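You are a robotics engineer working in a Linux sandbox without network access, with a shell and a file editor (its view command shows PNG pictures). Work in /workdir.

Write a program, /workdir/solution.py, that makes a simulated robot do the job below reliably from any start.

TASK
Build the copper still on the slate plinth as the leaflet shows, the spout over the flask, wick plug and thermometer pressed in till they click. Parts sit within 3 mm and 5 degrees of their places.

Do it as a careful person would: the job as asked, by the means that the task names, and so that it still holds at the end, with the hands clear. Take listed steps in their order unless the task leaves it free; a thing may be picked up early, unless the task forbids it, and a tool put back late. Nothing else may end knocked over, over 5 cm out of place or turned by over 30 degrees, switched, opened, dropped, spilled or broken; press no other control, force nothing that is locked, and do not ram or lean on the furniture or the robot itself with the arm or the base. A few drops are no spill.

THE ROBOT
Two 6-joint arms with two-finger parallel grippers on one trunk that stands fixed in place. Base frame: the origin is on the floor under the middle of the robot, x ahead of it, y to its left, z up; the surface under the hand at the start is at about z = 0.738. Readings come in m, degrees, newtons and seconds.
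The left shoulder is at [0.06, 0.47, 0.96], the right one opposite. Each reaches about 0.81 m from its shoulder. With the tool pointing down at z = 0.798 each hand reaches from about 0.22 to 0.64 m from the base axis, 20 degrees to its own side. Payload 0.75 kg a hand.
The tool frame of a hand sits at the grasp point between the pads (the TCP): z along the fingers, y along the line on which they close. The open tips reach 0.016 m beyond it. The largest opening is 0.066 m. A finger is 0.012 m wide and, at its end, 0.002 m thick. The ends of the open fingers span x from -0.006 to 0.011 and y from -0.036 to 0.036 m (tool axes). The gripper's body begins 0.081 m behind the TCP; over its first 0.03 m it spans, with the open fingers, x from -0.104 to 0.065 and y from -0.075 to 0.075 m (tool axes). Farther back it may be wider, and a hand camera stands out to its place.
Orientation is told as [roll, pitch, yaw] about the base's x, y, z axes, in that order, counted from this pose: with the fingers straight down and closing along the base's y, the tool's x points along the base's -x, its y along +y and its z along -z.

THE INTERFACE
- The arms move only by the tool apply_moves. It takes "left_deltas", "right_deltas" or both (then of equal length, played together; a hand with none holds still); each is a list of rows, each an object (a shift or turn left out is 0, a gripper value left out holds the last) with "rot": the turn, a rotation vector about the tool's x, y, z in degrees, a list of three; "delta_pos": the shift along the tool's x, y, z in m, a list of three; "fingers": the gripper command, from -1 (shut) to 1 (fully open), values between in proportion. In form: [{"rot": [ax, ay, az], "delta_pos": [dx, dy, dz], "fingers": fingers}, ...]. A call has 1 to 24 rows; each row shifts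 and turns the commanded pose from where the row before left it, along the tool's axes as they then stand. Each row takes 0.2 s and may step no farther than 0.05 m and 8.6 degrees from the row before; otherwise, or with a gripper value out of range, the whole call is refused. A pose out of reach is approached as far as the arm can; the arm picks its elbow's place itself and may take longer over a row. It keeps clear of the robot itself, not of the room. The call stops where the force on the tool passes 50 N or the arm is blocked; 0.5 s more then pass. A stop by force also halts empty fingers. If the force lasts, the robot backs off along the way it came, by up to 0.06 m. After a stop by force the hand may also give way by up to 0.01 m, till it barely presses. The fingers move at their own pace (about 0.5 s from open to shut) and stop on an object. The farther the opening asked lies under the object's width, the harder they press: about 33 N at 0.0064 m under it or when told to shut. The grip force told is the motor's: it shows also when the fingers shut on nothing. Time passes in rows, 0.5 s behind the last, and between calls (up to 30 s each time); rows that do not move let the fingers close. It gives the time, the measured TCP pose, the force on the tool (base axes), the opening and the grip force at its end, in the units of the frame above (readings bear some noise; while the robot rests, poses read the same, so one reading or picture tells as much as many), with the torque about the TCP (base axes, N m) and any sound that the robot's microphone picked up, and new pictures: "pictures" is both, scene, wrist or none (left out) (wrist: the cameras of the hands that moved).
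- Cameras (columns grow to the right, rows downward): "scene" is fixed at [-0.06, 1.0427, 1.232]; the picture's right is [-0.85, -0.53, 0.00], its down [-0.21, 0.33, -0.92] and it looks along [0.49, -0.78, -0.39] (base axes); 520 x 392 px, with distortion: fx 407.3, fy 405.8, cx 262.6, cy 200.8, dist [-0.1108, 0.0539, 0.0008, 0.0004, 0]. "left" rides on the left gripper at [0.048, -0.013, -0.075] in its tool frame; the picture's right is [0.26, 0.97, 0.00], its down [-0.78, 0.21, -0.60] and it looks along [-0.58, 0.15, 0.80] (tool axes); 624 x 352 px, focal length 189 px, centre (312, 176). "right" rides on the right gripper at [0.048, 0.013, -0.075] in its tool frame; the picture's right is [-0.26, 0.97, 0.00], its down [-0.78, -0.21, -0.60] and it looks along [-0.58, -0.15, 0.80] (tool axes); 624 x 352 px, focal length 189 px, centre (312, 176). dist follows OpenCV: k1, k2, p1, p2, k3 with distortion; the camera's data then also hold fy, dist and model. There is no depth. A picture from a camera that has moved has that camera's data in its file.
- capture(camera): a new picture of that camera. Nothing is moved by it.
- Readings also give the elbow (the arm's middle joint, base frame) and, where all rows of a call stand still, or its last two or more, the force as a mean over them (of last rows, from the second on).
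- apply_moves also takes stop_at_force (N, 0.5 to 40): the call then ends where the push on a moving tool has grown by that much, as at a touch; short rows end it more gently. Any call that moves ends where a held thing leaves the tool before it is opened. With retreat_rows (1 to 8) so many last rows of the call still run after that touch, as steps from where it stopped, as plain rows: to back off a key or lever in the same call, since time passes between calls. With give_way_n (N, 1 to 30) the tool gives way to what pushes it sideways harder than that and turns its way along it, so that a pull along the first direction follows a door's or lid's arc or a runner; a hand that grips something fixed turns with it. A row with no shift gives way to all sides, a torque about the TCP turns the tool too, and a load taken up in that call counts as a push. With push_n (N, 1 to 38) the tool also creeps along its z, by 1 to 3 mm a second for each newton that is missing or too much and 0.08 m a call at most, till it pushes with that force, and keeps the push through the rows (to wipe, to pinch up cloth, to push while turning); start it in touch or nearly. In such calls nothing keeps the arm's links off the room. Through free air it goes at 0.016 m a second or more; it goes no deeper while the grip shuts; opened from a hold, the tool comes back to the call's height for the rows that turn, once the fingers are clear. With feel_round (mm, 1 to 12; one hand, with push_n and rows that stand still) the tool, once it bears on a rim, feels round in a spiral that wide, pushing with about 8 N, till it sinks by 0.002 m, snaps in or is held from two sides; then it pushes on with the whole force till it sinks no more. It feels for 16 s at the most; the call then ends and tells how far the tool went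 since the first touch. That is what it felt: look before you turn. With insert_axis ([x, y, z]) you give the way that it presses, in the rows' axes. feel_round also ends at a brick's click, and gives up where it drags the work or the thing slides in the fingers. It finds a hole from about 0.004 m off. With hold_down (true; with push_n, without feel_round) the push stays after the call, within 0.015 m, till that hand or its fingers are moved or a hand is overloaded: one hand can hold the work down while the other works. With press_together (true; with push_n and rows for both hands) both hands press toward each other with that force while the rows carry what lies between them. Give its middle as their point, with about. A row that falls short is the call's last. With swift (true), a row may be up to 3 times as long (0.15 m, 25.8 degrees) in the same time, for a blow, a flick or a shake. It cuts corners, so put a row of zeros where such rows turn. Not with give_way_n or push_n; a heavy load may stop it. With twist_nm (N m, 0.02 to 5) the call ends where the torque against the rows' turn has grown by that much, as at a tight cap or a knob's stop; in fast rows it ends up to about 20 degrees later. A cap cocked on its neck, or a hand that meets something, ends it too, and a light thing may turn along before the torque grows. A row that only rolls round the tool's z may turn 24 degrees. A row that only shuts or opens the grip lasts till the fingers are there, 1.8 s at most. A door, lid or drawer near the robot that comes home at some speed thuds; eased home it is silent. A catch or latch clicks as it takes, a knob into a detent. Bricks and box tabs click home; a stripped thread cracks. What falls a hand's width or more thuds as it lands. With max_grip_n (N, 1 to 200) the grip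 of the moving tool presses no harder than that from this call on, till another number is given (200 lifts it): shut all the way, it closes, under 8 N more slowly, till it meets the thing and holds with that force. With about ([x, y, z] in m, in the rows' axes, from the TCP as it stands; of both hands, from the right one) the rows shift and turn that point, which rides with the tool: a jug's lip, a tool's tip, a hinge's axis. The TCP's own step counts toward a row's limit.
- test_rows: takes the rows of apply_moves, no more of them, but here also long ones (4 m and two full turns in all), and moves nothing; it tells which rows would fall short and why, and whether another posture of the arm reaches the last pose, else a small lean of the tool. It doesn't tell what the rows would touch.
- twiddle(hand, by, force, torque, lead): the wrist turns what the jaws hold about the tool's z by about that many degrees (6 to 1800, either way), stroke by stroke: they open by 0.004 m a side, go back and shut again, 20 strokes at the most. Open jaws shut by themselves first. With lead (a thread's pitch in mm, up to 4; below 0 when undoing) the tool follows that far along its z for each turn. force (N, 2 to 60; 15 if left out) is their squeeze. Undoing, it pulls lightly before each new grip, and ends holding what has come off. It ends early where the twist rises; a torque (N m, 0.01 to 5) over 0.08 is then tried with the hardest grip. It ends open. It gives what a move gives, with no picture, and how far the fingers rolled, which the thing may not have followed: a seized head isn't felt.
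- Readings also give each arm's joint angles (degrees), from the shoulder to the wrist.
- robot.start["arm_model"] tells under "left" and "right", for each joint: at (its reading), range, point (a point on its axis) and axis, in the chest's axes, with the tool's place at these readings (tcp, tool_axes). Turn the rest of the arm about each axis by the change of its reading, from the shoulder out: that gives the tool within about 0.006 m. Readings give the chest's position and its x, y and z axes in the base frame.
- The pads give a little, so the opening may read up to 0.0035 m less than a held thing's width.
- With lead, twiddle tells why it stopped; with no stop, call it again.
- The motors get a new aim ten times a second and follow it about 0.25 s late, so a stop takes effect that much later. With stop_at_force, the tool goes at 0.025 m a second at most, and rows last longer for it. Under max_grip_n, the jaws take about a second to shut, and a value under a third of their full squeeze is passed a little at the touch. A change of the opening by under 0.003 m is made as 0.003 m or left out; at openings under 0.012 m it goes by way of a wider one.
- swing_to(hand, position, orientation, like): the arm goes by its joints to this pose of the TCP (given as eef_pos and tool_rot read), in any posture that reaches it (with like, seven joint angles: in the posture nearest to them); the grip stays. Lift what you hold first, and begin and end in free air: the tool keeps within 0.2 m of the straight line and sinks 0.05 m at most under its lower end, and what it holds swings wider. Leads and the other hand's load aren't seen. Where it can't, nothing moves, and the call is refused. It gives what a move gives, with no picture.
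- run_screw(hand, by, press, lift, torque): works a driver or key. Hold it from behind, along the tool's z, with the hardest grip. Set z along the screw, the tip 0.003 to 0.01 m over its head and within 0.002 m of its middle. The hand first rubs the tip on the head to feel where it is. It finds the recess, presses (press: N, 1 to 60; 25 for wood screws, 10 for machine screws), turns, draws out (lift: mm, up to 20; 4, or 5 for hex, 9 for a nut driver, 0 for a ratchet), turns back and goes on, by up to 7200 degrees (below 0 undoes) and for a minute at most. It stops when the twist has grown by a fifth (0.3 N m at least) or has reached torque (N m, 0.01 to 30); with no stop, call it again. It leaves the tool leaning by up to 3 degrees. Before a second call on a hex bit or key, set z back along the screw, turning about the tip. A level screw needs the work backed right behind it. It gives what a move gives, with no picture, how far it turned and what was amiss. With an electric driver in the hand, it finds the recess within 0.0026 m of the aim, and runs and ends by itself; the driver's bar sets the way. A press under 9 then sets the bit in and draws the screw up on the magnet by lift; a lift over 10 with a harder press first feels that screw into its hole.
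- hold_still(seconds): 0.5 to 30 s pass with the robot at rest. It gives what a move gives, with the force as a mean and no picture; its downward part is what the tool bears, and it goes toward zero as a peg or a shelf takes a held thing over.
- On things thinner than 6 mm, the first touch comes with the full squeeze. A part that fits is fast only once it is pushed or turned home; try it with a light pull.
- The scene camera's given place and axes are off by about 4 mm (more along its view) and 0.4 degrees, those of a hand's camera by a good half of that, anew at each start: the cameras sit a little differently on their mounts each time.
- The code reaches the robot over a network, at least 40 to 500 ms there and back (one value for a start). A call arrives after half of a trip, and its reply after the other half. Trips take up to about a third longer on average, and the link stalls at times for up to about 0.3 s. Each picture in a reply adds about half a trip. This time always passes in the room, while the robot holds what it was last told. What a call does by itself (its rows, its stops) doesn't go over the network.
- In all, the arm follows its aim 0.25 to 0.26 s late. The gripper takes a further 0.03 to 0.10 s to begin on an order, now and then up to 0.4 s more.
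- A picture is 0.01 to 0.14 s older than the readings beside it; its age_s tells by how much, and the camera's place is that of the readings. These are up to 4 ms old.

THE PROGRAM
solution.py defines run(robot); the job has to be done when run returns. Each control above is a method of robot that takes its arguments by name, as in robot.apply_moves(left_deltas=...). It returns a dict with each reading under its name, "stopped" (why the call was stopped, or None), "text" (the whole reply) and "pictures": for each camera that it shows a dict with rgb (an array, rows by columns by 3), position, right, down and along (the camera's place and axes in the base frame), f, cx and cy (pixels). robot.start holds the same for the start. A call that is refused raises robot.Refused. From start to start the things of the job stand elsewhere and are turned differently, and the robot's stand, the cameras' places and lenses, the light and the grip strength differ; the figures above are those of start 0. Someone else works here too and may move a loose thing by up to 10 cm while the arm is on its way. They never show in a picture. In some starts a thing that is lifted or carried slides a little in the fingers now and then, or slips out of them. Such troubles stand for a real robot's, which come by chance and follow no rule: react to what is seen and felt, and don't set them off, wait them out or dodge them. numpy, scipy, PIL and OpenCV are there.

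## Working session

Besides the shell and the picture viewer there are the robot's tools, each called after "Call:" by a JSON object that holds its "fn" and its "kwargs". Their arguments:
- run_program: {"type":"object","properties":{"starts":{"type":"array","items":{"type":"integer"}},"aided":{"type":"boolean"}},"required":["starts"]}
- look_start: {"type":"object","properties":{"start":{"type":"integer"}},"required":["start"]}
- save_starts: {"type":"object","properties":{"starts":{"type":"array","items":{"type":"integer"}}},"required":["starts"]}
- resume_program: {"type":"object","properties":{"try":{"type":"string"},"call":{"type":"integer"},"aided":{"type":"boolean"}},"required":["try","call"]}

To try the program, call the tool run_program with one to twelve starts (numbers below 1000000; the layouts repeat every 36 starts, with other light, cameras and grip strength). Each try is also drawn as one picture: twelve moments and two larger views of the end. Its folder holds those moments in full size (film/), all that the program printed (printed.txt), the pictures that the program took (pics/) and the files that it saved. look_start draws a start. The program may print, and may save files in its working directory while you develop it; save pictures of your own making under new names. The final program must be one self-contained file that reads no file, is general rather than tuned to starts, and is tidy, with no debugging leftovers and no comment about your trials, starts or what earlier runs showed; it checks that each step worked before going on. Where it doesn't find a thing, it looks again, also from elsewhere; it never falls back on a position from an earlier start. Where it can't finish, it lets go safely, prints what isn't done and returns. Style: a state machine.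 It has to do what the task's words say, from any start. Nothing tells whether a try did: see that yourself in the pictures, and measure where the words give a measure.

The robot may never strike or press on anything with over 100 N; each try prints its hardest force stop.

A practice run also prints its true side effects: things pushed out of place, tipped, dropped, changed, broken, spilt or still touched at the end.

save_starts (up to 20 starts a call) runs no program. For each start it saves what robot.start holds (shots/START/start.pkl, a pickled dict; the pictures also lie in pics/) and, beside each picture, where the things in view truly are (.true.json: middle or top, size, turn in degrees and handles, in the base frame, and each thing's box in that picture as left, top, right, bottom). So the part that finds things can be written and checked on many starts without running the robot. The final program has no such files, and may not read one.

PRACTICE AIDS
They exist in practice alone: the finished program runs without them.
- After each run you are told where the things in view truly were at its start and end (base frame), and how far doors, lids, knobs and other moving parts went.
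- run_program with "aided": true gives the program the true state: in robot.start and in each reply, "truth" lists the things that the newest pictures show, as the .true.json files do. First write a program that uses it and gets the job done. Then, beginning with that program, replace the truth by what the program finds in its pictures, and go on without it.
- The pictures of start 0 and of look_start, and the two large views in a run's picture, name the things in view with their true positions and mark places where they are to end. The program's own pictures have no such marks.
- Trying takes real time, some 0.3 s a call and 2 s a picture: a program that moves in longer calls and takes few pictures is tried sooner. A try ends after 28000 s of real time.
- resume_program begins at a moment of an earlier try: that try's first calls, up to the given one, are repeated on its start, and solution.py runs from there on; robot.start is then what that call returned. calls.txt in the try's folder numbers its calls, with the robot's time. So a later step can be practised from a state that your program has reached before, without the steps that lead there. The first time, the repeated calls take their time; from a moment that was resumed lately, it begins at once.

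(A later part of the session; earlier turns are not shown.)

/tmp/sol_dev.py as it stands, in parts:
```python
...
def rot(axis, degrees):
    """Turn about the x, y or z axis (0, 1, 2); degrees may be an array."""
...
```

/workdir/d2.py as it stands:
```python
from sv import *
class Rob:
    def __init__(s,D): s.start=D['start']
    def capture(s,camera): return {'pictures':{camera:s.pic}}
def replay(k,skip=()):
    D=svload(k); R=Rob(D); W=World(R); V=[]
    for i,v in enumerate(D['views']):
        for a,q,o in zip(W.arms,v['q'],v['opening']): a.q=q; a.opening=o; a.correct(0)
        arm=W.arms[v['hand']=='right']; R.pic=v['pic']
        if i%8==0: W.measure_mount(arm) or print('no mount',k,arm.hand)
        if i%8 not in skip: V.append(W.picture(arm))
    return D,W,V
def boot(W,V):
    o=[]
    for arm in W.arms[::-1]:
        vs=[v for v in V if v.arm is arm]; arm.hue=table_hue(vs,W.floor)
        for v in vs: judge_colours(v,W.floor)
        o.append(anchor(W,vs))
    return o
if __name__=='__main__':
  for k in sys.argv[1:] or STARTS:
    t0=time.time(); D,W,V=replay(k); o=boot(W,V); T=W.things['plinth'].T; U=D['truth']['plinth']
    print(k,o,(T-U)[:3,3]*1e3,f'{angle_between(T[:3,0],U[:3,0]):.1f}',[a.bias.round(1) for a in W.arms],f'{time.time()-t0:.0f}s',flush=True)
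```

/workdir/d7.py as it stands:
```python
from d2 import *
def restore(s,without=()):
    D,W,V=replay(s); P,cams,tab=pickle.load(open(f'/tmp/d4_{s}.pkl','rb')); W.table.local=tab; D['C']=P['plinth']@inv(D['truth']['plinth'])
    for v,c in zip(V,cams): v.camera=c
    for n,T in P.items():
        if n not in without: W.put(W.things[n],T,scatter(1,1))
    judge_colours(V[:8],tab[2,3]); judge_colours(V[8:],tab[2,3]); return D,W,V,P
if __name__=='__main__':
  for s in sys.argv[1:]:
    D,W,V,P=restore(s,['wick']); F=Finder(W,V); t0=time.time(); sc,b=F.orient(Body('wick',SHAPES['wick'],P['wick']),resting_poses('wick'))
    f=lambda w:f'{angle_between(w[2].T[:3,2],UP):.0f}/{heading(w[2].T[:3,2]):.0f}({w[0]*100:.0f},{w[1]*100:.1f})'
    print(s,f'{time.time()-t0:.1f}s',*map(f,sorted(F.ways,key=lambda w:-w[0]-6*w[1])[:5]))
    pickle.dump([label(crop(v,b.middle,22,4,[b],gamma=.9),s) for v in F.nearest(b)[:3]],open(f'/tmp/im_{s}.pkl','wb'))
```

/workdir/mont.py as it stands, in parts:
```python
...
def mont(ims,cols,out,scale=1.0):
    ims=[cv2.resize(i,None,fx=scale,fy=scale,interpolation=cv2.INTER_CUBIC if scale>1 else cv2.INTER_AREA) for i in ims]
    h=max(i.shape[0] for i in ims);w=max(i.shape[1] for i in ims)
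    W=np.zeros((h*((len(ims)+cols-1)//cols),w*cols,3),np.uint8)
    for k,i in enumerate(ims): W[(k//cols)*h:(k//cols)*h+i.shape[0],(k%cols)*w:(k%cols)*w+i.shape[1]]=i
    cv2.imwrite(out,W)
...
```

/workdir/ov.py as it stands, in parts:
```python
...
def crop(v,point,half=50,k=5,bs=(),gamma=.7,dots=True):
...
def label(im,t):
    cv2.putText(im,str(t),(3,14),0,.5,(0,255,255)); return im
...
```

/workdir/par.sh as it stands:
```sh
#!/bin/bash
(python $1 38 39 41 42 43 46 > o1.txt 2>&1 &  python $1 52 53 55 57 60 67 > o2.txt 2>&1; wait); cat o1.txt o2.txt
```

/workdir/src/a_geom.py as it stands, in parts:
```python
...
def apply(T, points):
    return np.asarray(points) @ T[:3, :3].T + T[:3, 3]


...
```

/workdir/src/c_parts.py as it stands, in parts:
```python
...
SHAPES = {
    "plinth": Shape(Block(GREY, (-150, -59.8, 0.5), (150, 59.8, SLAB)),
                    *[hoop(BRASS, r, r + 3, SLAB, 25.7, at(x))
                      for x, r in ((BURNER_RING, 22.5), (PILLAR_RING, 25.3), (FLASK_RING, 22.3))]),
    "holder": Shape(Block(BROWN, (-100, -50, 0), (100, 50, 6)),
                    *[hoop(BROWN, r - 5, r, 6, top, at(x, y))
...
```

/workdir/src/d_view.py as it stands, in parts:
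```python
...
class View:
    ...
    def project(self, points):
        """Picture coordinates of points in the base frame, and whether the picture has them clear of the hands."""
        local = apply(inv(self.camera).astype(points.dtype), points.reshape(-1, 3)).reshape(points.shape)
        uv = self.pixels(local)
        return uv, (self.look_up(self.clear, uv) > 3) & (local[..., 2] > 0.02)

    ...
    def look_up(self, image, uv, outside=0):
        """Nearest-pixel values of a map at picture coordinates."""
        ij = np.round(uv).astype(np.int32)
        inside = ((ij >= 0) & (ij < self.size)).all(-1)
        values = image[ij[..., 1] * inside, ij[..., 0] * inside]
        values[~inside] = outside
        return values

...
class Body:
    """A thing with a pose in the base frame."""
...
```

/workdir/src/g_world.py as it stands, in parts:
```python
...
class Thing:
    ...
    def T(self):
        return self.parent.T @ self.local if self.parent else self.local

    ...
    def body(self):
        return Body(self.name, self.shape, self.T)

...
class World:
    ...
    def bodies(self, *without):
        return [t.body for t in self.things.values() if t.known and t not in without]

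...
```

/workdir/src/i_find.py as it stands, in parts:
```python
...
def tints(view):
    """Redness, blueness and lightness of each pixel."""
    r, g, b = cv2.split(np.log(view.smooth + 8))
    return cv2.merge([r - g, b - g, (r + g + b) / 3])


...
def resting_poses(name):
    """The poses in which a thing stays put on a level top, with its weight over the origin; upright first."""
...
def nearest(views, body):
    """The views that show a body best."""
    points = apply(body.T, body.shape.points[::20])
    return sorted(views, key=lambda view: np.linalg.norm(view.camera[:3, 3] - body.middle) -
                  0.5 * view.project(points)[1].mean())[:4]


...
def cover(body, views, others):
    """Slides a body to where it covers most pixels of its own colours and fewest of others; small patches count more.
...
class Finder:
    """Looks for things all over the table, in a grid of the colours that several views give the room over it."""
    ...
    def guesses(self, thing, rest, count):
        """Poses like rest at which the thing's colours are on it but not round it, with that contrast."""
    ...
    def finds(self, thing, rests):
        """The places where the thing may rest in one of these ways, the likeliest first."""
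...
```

View /workdir/v/o.png

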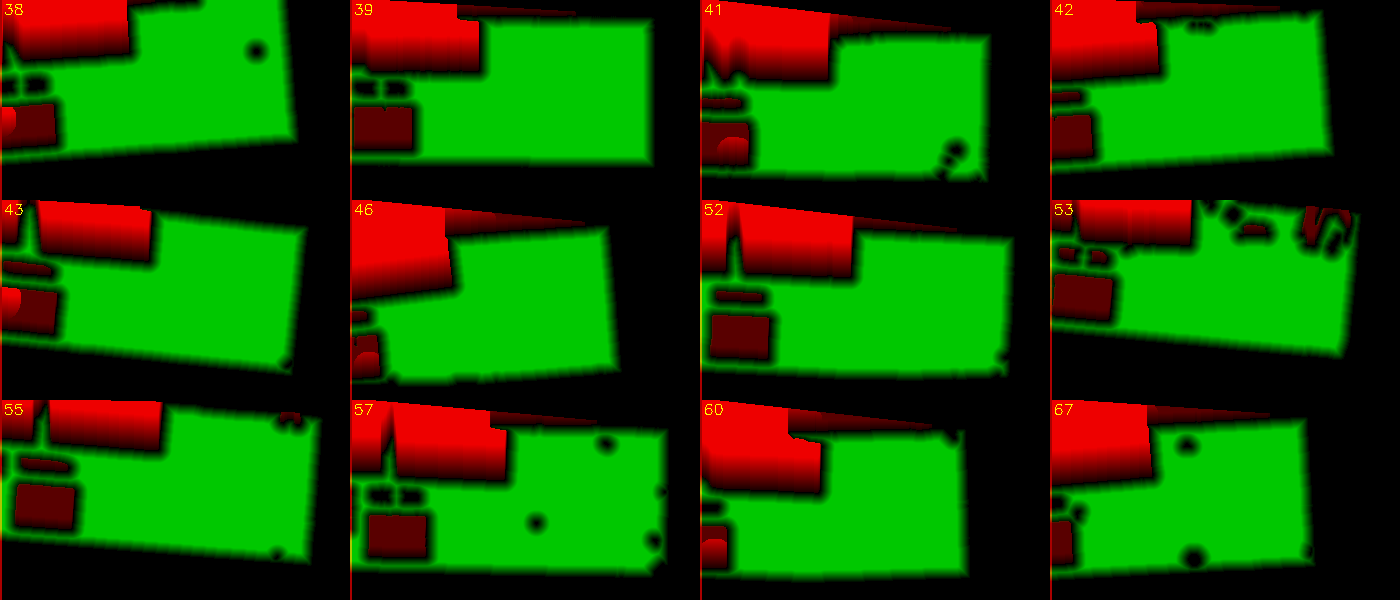

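```bash
cd /workdir && sed -i 's/    judge_colours(V\[:8\],tab\[2,3\]); judge_colours(V\[8:\],tab\[2,3\]); return D,W,V,P/    for a in W.arms: a.hue=table_hue([v for v in V if v.arm is a],W.floor)\n    for v in V: judge_colours(v,W.floor)\n    return D,W,V,P/' d7.py && cat > d10.py <<'E'
from d7 import *
ims=[]
for a in sys.argv[1:]:
    s,n=a.split(':'); D,W,V,P=restore(s,[n]+(['thermometer'] if s=='41' else [])); F=Finder(W,V); mid=apply(D['C'],D['raw'][n]['centre'])
    for r in F.finds(W.things[n],resting_poses(n)[:None if n in('wick','thermometer') else 1])[:3]:
        v=nearest(V,r.body)[0]; h=60 if n=='cooler' else 30
        ims.append(label(crop(v,r.body.middle,h,180//h//2+(n=='cooler'),[r.body],gamma=.9)[:180,:180].copy(),f'{s} {r.contrast*100:.0f},{r.support*100:.0f} c{cover(r.body,nearest(V,r.body),W.bodies())[0]*100:.0f}'))
    if n=='flask': print([(round(float(c),2),round(np.linalg.norm(b.middle-mid)*1e3)) for c,b in F.guesses(W.things[n],resting_poses(n)[0],25)])
mont(ims,9,'v/o.png')
E
python d10.py 38:wick 39:wick 53:wick 55:wick 57:wick 38:thermometer 55:thermometer 41:thermometer 41:flask 38:cooler
```

```text
[(0.31, 587), (0.3, 273), (0.23, 640), (0.23, 699), (0.23, 432), (0.23, 947), (0.22, 222), (0.22, 310), (0.19, 927), (0.19, 473), (0.19, 22), (0.17, 451), (0.17, 204), (0.17, 377), (0.17, 267), (0.17, 457), (0.16, 253), (0.16, 401), (0.15, 583), (0.15, 299), (0.15, 615), (0.15, 599), (0.14, 876), (0.14, 363), (0.14, 133)]
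```

View /workdir/v/o.png

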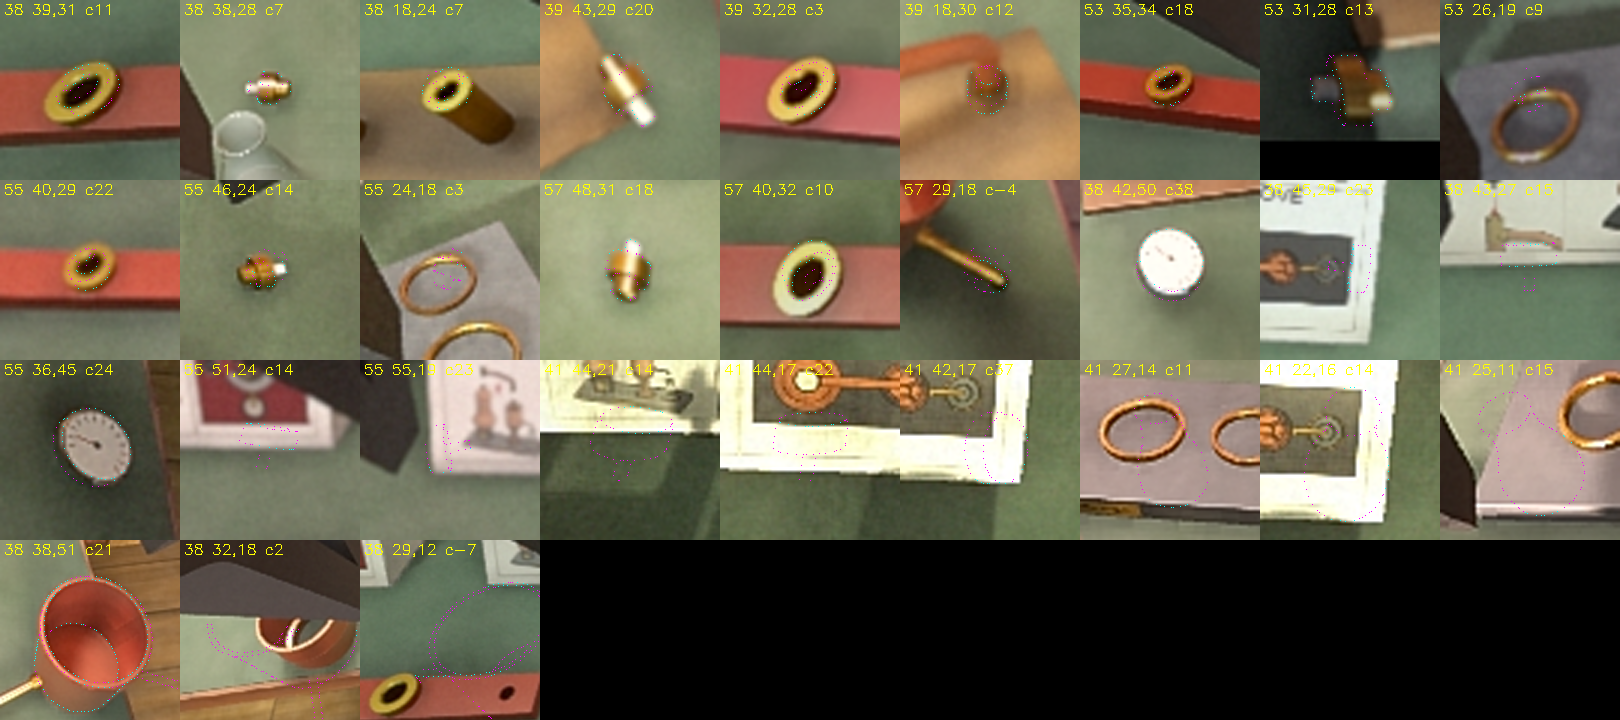

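```bash
cd /workdir && cat > d11.py <<'E'
from d7 import *
for s in sys.argv[1:]:
    D,W,V,P=restore(s); b=Body('flask',SHAPES['flask'],P['flask'] if s!='41' else D['C']@D['truth']['flask']); o=[]
    for v in nearest(V,b)[:2]:
        t=tints(v); pts=apply(b.T,b.shape.points*[.7,.7,1]); uv,seen=v.project(pts); x=v.look_up(t,uv[seen])
        uv,seen=v.project(b.T[:3,3]+.045*rot(2,np.arange(0,360,3))[:,0]); g=v.look_up(t,uv[seen]); g=g[np.linalg.norm(g[:,:2]-v.arm.hue,axis=1)<.1]
        ref=np.r_[v.arm.hue,np.median(g[:,2])]; o.append(f'{np.percentile(x-ref,[20,80],axis=0).T.round(2).tolist()} tab sd {g.std(0)}')
    print(s,v.arm.hue,*o)
E
./par.sh d11.py | sed 's/, /,/g'
```

```text
38 [-0.05 -0.23] [[0.02,0.04],[0.11,0.14],[0.13,0.33]] tab sd [0.02 0.02 0.07] [[0.02,0.04],[0.09,0.13],[-0.01,0.25]] tab sd [0.02 0.02 0.05]
39 [-0.06 -0.26] [[0.02,0.08],[0.1,0.14],[0.01,0.21]] tab sd [0.01 0.02 0.06] [[0.02,0.04],[0.11,0.15],[0.21,0.43]] tab sd [0.02 0.02 0.09]
41 [ 0.02 -0.22] [[0.02,0.05],[0.06,0.11],[0.12,0.35]] tab sd [0.02 0.02 0.1 ] [[0.03,0.08],[0.02,0.09],[0.18,0.39]] tab sd [0.01 0.01 0.08]
42 [-0.1 -0.3] [[-0.0,0.08],[0.11,0.17],[0.41,0.69]] tab sd [0.03 0.02 0.1 ] [[0.01,0.06],[0.06,0.15],[-0.03,0.33]] tab sd [0.02 0.01 0.05]
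43 [-0.05 -0.25] [[0.04,0.06],[0.1,0.14],[0.16,0.37]] tab sd [0.02 0.01 0.09] [[0.05,0.07],[0.1,0.14],[0.25,0.47]] tab sd [0.01 0.01 0.06]
46 [-0.05 -0.27] [[0.01,0.07],[0.11,0.14],[0.4,0.62]] tab sd [0.02 0.01 0.12] [[0.01,0.04],[0.04,0.13],[-0.13,0.22]] tab sd [0.02 0.02 0.05]
52 [-0.06 -0.2 ] [[0.03,0.05],[0.1,0.13],[0.43,0.73]] tab sd [0.02 0.01 0.16] [[0.04,0.06],[0.04,0.11],[0.05,0.43]] tab sd [0.01 0.01 0.07]
53 [-0.14 -0.11] [[0.08,0.1],[0.11,0.14],[0.86,1.29]] tab sd [0.02 0.02 0.11] [[0.08,0.09],[0.13,0.17],[1.14,1.38]] tab sd [0.02 0.02 0.13]
55 [-0.07 -0.28] [[0.01,0.05],[0.11,0.17],[-0.07,0.3]] tab sd [0.02 0.02 0.09] [[-0.0,0.05],[0.14,0.17],[0.06,0.35]] tab sd [0.02 0.02 0.1 ]
57 [-0.07 -0.32] [[0.01,0.03],[0.2,0.23],[0.19,0.38]] tab sd [0.02 0.02 0.04] [[-0.0,0.03],[0.2,0.23],[0.22,0.42]] tab sd [0.02 0.02 0.04]
60 [-0.08 -0.2 ] [[0.01,0.08],[0.14,0.18],[0.18,0.36]] tab sd [0.01 0.02 0.2 ] [[0.03,0.05],[0.13,0.17],[0.08,0.24]] tab sd [0.02 0.02 0.13]
67 [-0.12 -0.37] [[0.06,0.1],[0.15,0.23],[0.29,0.51]] tab sd [0.02 0.03 0.14] [[0.05,0.08],[0.09,0.21],[-0.13,0.23]] tab sd [0.01 0.02 0.05]
```

```bash
cd /workdir && ls && wc -l src/*.py
```

```text
ba.py
ba0.py
ba0_005_start4.pkl
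ba0_007_start7.pkl
ba0_010_start30.pkl
ba1.py
ba1_cams.pkl
build.py
c1.py
col.pkl
d1.py
d10.py
d11.py
d2.py
d3.py
d4.py
d5.py
d6.py
d7.py
d8.py
d9.py
dev.py
ed.py
em.py
em2.py
exp
j2.py
j3.py
jl.py
lab.py
lay.py
low.py
lst.py
mont.py
o1.txt
o2.txt
old
ov.py
par.json
par.sh
pics
plot_layouts.py
runs
s1.py
s2.py
s3.py
sf.py
shots
show.py
shp.py
solution.py
src
start0
sv.py
t1.py
t10.py
t11.py
t12.py
t13.py
t14.py
t15.py
t2.py
t3.py
t4.py
t5.py
t6.py
t7.py
t8.py
t9.py
v
   89 src/a_geom.py
  197 src/b_solids.py
   89 src/c_parts.py
  154 src/d_view.py
   83 src/e_fit.py
  296 src/f_arm.py
  258 src/g_world.py
  284 src/h_plan.py
  289 src/i_find.py
  282 src/j_job.py
 2021 total
```

```bash
cd /workdir && cat src/a_geom.py src/b_solids.py
```

```text
import math
from contextlib import contextmanager
from dataclasses import dataclass

import cv2
import numpy as np
from scipy.interpolate import CubicSpline
from scipy.ndimage import distance_transform_edt
from scipy.sparse.csgraph import dijkstra
from scipy.spatial import cKDTree
from scipy.spatial.distance import cdist
from scipy.spatial.transform import Rotation

MM = 1e-3
UP = np.array([0.0, 0.0, 1.0])


# ---------------------------------------------------------------- poses (4 x 4 matrices)

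def unit(v):
    v = np.asarray(v, float)
    return v / np.maximum(np.linalg.norm(v, axis=-1, keepdims=True), 1e-12)


def wrap(degrees):
    return (degrees + 180.0) % 360.0 - 180.0


def pose(position=(0, 0, 0), rotation=None):
    T = np.eye(4)
    T[:3, 3] = position
    if rotation is not None:
        T[:3, :3] = rotation
    return T


def rot(axis, degrees):
    """Turn about the x, y or z axis (0, 1, 2); degrees may be an array."""
    a = np.radians(degrees)
    i, j = (axis + 1) % 3, (axis + 2) % 3
    R = np.zeros(np.shape(a) + (3, 3))
    R[..., axis, axis] = 1.0
    R[..., i, i] = R[..., j, j] = np.cos(a)
    R[..., j, i] = np.sin(a)
    R[..., i, j] = -np.sin(a)
    return R


def turn(rotvec):
    return cv2.Rodrigues(np.asarray(rotvec, float))[0]


def rotvec(R):
    return Rotation.from_matrix(R[:3, :3]).as_rotvec()


def turn_between(a, b):
    """The least turn that takes direction a to direction b."""
    axis = np.cross(a, b)
    angle = math.atan2(np.linalg.norm(axis), np.dot(a, b))
    if np.linalg.norm(axis) < 1e-9:
        axis = np.cross(a, [0.6, 0.8, 0.0])
    return turn(unit(axis) * angle)


def angle_between(a, b):
    return math.degrees(math.atan2(np.linalg.norm(np.cross(a, b)), np.dot(a, b)))


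def heading(v):
    return math.degrees(math.atan2(v[1], v[0]))


def inv(T):
    return pose(-T[:3, :3].T @ T[:3, 3], T[:3, :3].T)


def apply(T, points):
    return np.asarray(points) @ T[:3, :3].T + T[:3, 3]


def shifted(T, offset):
    return pose(T[:3, 3] + offset, T[:3, :3])


def nudged(T, step, pivot):
    """T shifted by step[:3] and turned by the rotation vector step[3:] about pivot."""
    R = turn(step[3:])
    return pose(pivot + step[:3] + R @ (T[:3, 3] - pivot), R @ T[:3, :3])


# ---------------------------------------------------------------- solids

def curve(*points, pieces=4):
    """A smooth run of profile points through the given ones."""
    points = np.array(points, float)
    s = np.r_[0, np.cumsum(np.linalg.norm(np.diff(points, axis=0), axis=1))]
    return CubicSpline(s, points)(np.linspace(0, s[-1], pieces * (len(points) - 1) + 1)).tolist()


def box_distance(points, low, high):
    out = np.maximum(low - points, points - high)
    return np.linalg.norm(np.maximum(out, 0), axis=-1) + np.minimum(out.max(-1), 0)


class Lathe:
    """A solid of revolution. The profile (radius, height in mm) runs up its outside."""

    def __init__(self, colour, profile, frame=None, rims=True, limbs=True):
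        self.colour, self.frame = colour, np.eye(4) if frame is None else frame
        p = np.array(profile, float) * MM
        self.start, self.run = p[:-1], np.diff(p, axis=0)
        normal = unit(self.run[:, ::-1] * [1, -1])
        closed = np.allclose(p[0], p[-1])
        before = np.vstack([normal[-1 if closed else 0], normal])
        after = np.vstack([normal, normal[0 if closed else -1]])
        sharp = (before * after).sum(1) < math.cos(math.radians(28))
        mean = unit(before + after)
        points, normals = [], []
        for i, run in enumerate(self.run):
            count = max(1, int(np.linalg.norm(run) / (0.7 * MM)))
            s = (np.arange(count)[:, None] + 0.5) / count
            a, b = (normal[i] if sharp[k] else mean[k] for k in (i, i + 1))
            if np.linalg.norm(run) > 6 * MM:
                a = b = normal[i]
            points.append(p[i] + s * run)
            normals.append(unit(a + s * (b - a)))
        self.skin, self.skin_normal = np.vstack(points), np.vstack(normals)
        self.limbs = limbs
        creases = [np.zeros((0, 9))]
        for i in np.flatnonzero(sharp[:len(p) - closed]) if rims else ():
            a = np.linspace(0, 2 * np.pi, max(24, int(p[i, 0] * 4.5 / MM)), endpoint=False)
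            c, s, o = np.cos(a), np.sin(a), np.ones_like(a)
            creases.append(np.c_[p[i, 0] * c, p[i, 0] * s, p[i, 1] * o, -s, c, 0 * o,
                                 mean[i, 0] * c, mean[i, 0] * s, mean[i, 1] * o])
        self.creases = np.vstack(creases)

    def limb(self, eye):
        """Points where the smooth surface turns away from the eye, with their normals."""
        (r, z), (nr, nz) = self.skin.T, self.skin_normal.T
        with np.errstate(all="ignore"):
            c = (r - nz * (eye[2] - z) / nr) / math.hypot(eye[0], eye[1])
        k = np.flatnonzero((np.abs(c) < 1) & (nr > 0) & self.limbs)
        a = math.atan2(eye[1], eye[0]) + np.r_[np.arccos(c[k]), -np.arccos(c[k])]
        k = np.r_[k, k]
        return (np.c_[r[k] * np.cos(a), r[k] * np.sin(a), z[k]],
                np.c_[nr[k] * np.cos(a), nr[k] * np.sin(a), nz[k]])

    def hit(self, eye, rays):
        """How far along each ray the solid is met (inf where it is missed)."""
        dz = np.where(np.abs(rays[:, 2:]) < 1e-5, 1e-5, rays[:, 2:])
        t0, t1 = (self.start[:, 1] - eye[2]) / dz, self.run[:, 1] / dz
        dd, od = (rays[:, :2] ** 2).sum(1, keepdims=True), rays[:, :2] @ eye[:2, None]
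        r0, dr = self.start[:, 0], self.run[:, 0]
        a = dd * t1 * t1 - dr * dr
        b = t1 * (dd * t0 + od) - r0 * dr
        c = t0 * (dd * t0 + 2 * od) + eye[:2] @ eye[:2] - r0 * r0
        best = np.full(len(rays), np.inf)
        with np.errstate(all="ignore"):
            root = np.sqrt(b * b - a * c)
            for s in ((-b - root) / a, (-b + root) / a):
                t = t0 + s * t1
                best = np.minimum(best, np.where((s >= 0) & (s <= 1) & (t > 0), t, np.inf).min(1))
        return best

    def distance(self, points):
        """Distance from the surface, below zero inside."""
        r = np.hypot(points[:, :1], points[:, 1:2]) - self.start[:, 0]
        z = points[:, 2:] - self.start[:, 1]
        dr, dz = self.run.T
        s = np.clip((r * dr + z * dz) / (dr * dr + dz * dz), 0, 1)
        crossed = ((z > 0) != (z > dz)) & ((r * dz - z * dr) * dz < 0)
        return np.hypot(r - s * dr, z - s * dz).min(1) * np.where(crossed.sum(1) % 2, -1, 1)

    def cloud(self, spacing):
        """Points spread over the surface, with their normals."""
        out = []
        stride = max(1, int(spacing / (0.7 * MM)))
        for (r, z), (nr, nz) in zip(self.skin[::stride], self.skin_normal[::stride]):
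            a = np.linspace(0, 2 * np.pi, max(4, int(2 * np.pi * r / spacing)), endpoint=False) + z * 500
            out.append(np.c_[r * np.cos(a), r * np.sin(a), z + 0 * a, nr * np.cos(a), nr * np.sin(a), nz + 0 * a])
        return np.vstack(out)


class Block:
    """A box between two corners (mm)."""

    def __init__(self, colour, low, high, frame=None, edges=(0, 1, 2)):
        self.colour, self.frame = colour, np.eye(4) if frame is None else frame
        self.low, self.high = np.array(low, float) * MM, np.array(high, float) * MM
        creases = [np.zeros((0, 9))]
        for k in edges:
            i, j = (k + 1) % 3, (k + 2) % 3
            count = max(2, int((self.high[k] - self.low[k]) / (1.5 * MM)))
            for si in (-1, 1):
                for sj in (-1, 1):
                    e = np.zeros((count, 9))
                    e[:, k] = np.linspace(self.low[k], self.high[k], count + 2)[1:-1]
                    e[:, i] = (self.high if si > 0 else self.low)[i]
                    e[:, j] = (self.high if sj > 0 else self.low)[j]
                    e[:, 3 + k], e[:, 6 + i], e[:, 6 + j] = 1, si * 0.707, sj * 0.707
                    creases.append(e)
        self.creases = np.vstack(creases)

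    def limb(self, eye):
        return np.zeros((0, 3)), np.zeros((0, 3))

    def hit(self, eye, rays):
        with np.errstate(all="ignore"):
            a, b = (self.low - eye) / rays, (self.high - eye) / rays
        near, far = np.minimum(a, b).max(1), np.maximum(a, b).min(1)
        return np.where((near <= far) & (near > 0), near, np.inf)

    def distance(self, points):
        return box_distance(points, self.low, self.high)

    def cloud(self, spacing):
        out = []
        for k in range(3):
            for side, sign in ((self.low, -1), (self.high, 1)):
                axes = [np.linspace(a, b, max(1, int((b - a) / spacing)) + 2)[1:-1]
                        for a, b in zip(self.low, self.high)]
                axes[k] = side[k:k + 1]
                p = np.stack(np.meshgrid(*axes), -1).reshape(-1, 3)
                out.append(np.c_[p, np.tile(sign * np.eye(3)[k], (len(p), 1))])
        return np.vstack(out)


def rod(colour, radius, a, b, rims=False):
    """A cylinder between two points (mm)."""
    a, b = np.array(a, float), np.array(b, float)
    length = np.linalg.norm(b - a)
    return Lathe(colour, [(0, 0), (radius, 0), (radius, length), (0, length)],
                 pose(a * MM, turn_between(UP, b - a)), rims)


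class Shape:
    """A rigid thing made of several solids, with its foot at z = 0."""

    def __init__(self, *solids, spacing=3):
        self.solids = solids
        clouds = [s.cloud(spacing * MM) for s in solids]
        self.points = np.vstack([apply(s.frame, c[:, :3]) for s, c in zip(solids, clouds)])
        self.normals = np.vstack([c[:, 3:] @ s.frame[:3, :3].T for s, c in zip(solids, clouds)])
        self.colour = np.concatenate([np.full(len(c), s.colour) for s, c in zip(solids, clouds)])
        self.low, self.high = self.points.min(0) - 0.5 * MM, self.points.max(0) + 0.5 * MM
        self.middle, self.weight = (self.low + self.high) / 2, self.points.mean(0)
        self.radius = np.linalg.norm(self.points - self.middle, axis=1).max() + 3 * MM
        self.back = [inv(s.frame) for s in solids]
        self.creases = np.vstack([np.hstack([apply(s.frame, s.creases[:, :3]),
                                             s.creases[:, 3:6] @ s.frame[:3, :3].T,
                                             s.creases[:, 6:] @ s.frame[:3, :3].T]) for s in solids])

    def outline(self, eye):
        """Edge points, normals of the planes through eye and edge, and outward directions."""
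        p, tangent, out = self.creases[:, :3], self.creases[:, 3:6], self.creases[:, 6:]
        across = unit(np.cross(tangent, p - eye))
        across *= np.where((across * out).sum(1, keepdims=True) < 0, -1, 1)
        rows = [np.hstack([p, across, out])]
        for solid, back in zip(self.solids, self.back):
            p, n = solid.limb(apply(back, eye))
            n = n @ back[:3, :3]
            rows.append(np.hstack([apply(solid.frame, p), n, n]))
        rows = np.vstack(rows)
        return rows[:, :3], rows[:, 3:6], rows[:, 6:]

    def hit(self, eye, rays):
        """How far along each unit ray the thing is met (inf where it is missed)."""
        to = self.middle - eye
        near = np.flatnonzero(to @ to - (rays @ to) ** 2 < self.radius ** 2)
        depth = np.full(len(rays), np.inf)
        if len(near):
            depth[near] = self.depths(eye, rays[near]).min(0)
        return depth

    def depths(self, eye, rays):
        """The same for each of its solids."""
        return np.array([s.hit(apply(back, eye), rays @ back[:3, :3].T) for s, back in zip(self.solids, self.back)])

    def distance(self, points, beyond):
        """Distance from the surface; where it is beyond the given values, a lower bound."""
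        d = box_distance(points, self.low, self.high)
        near = d < beyond
        if near.any():
            d[near] = np.min([s.distance(apply(back, points[near])) for s, back in zip(self.solids, self.back)], axis=0)
        return d
```

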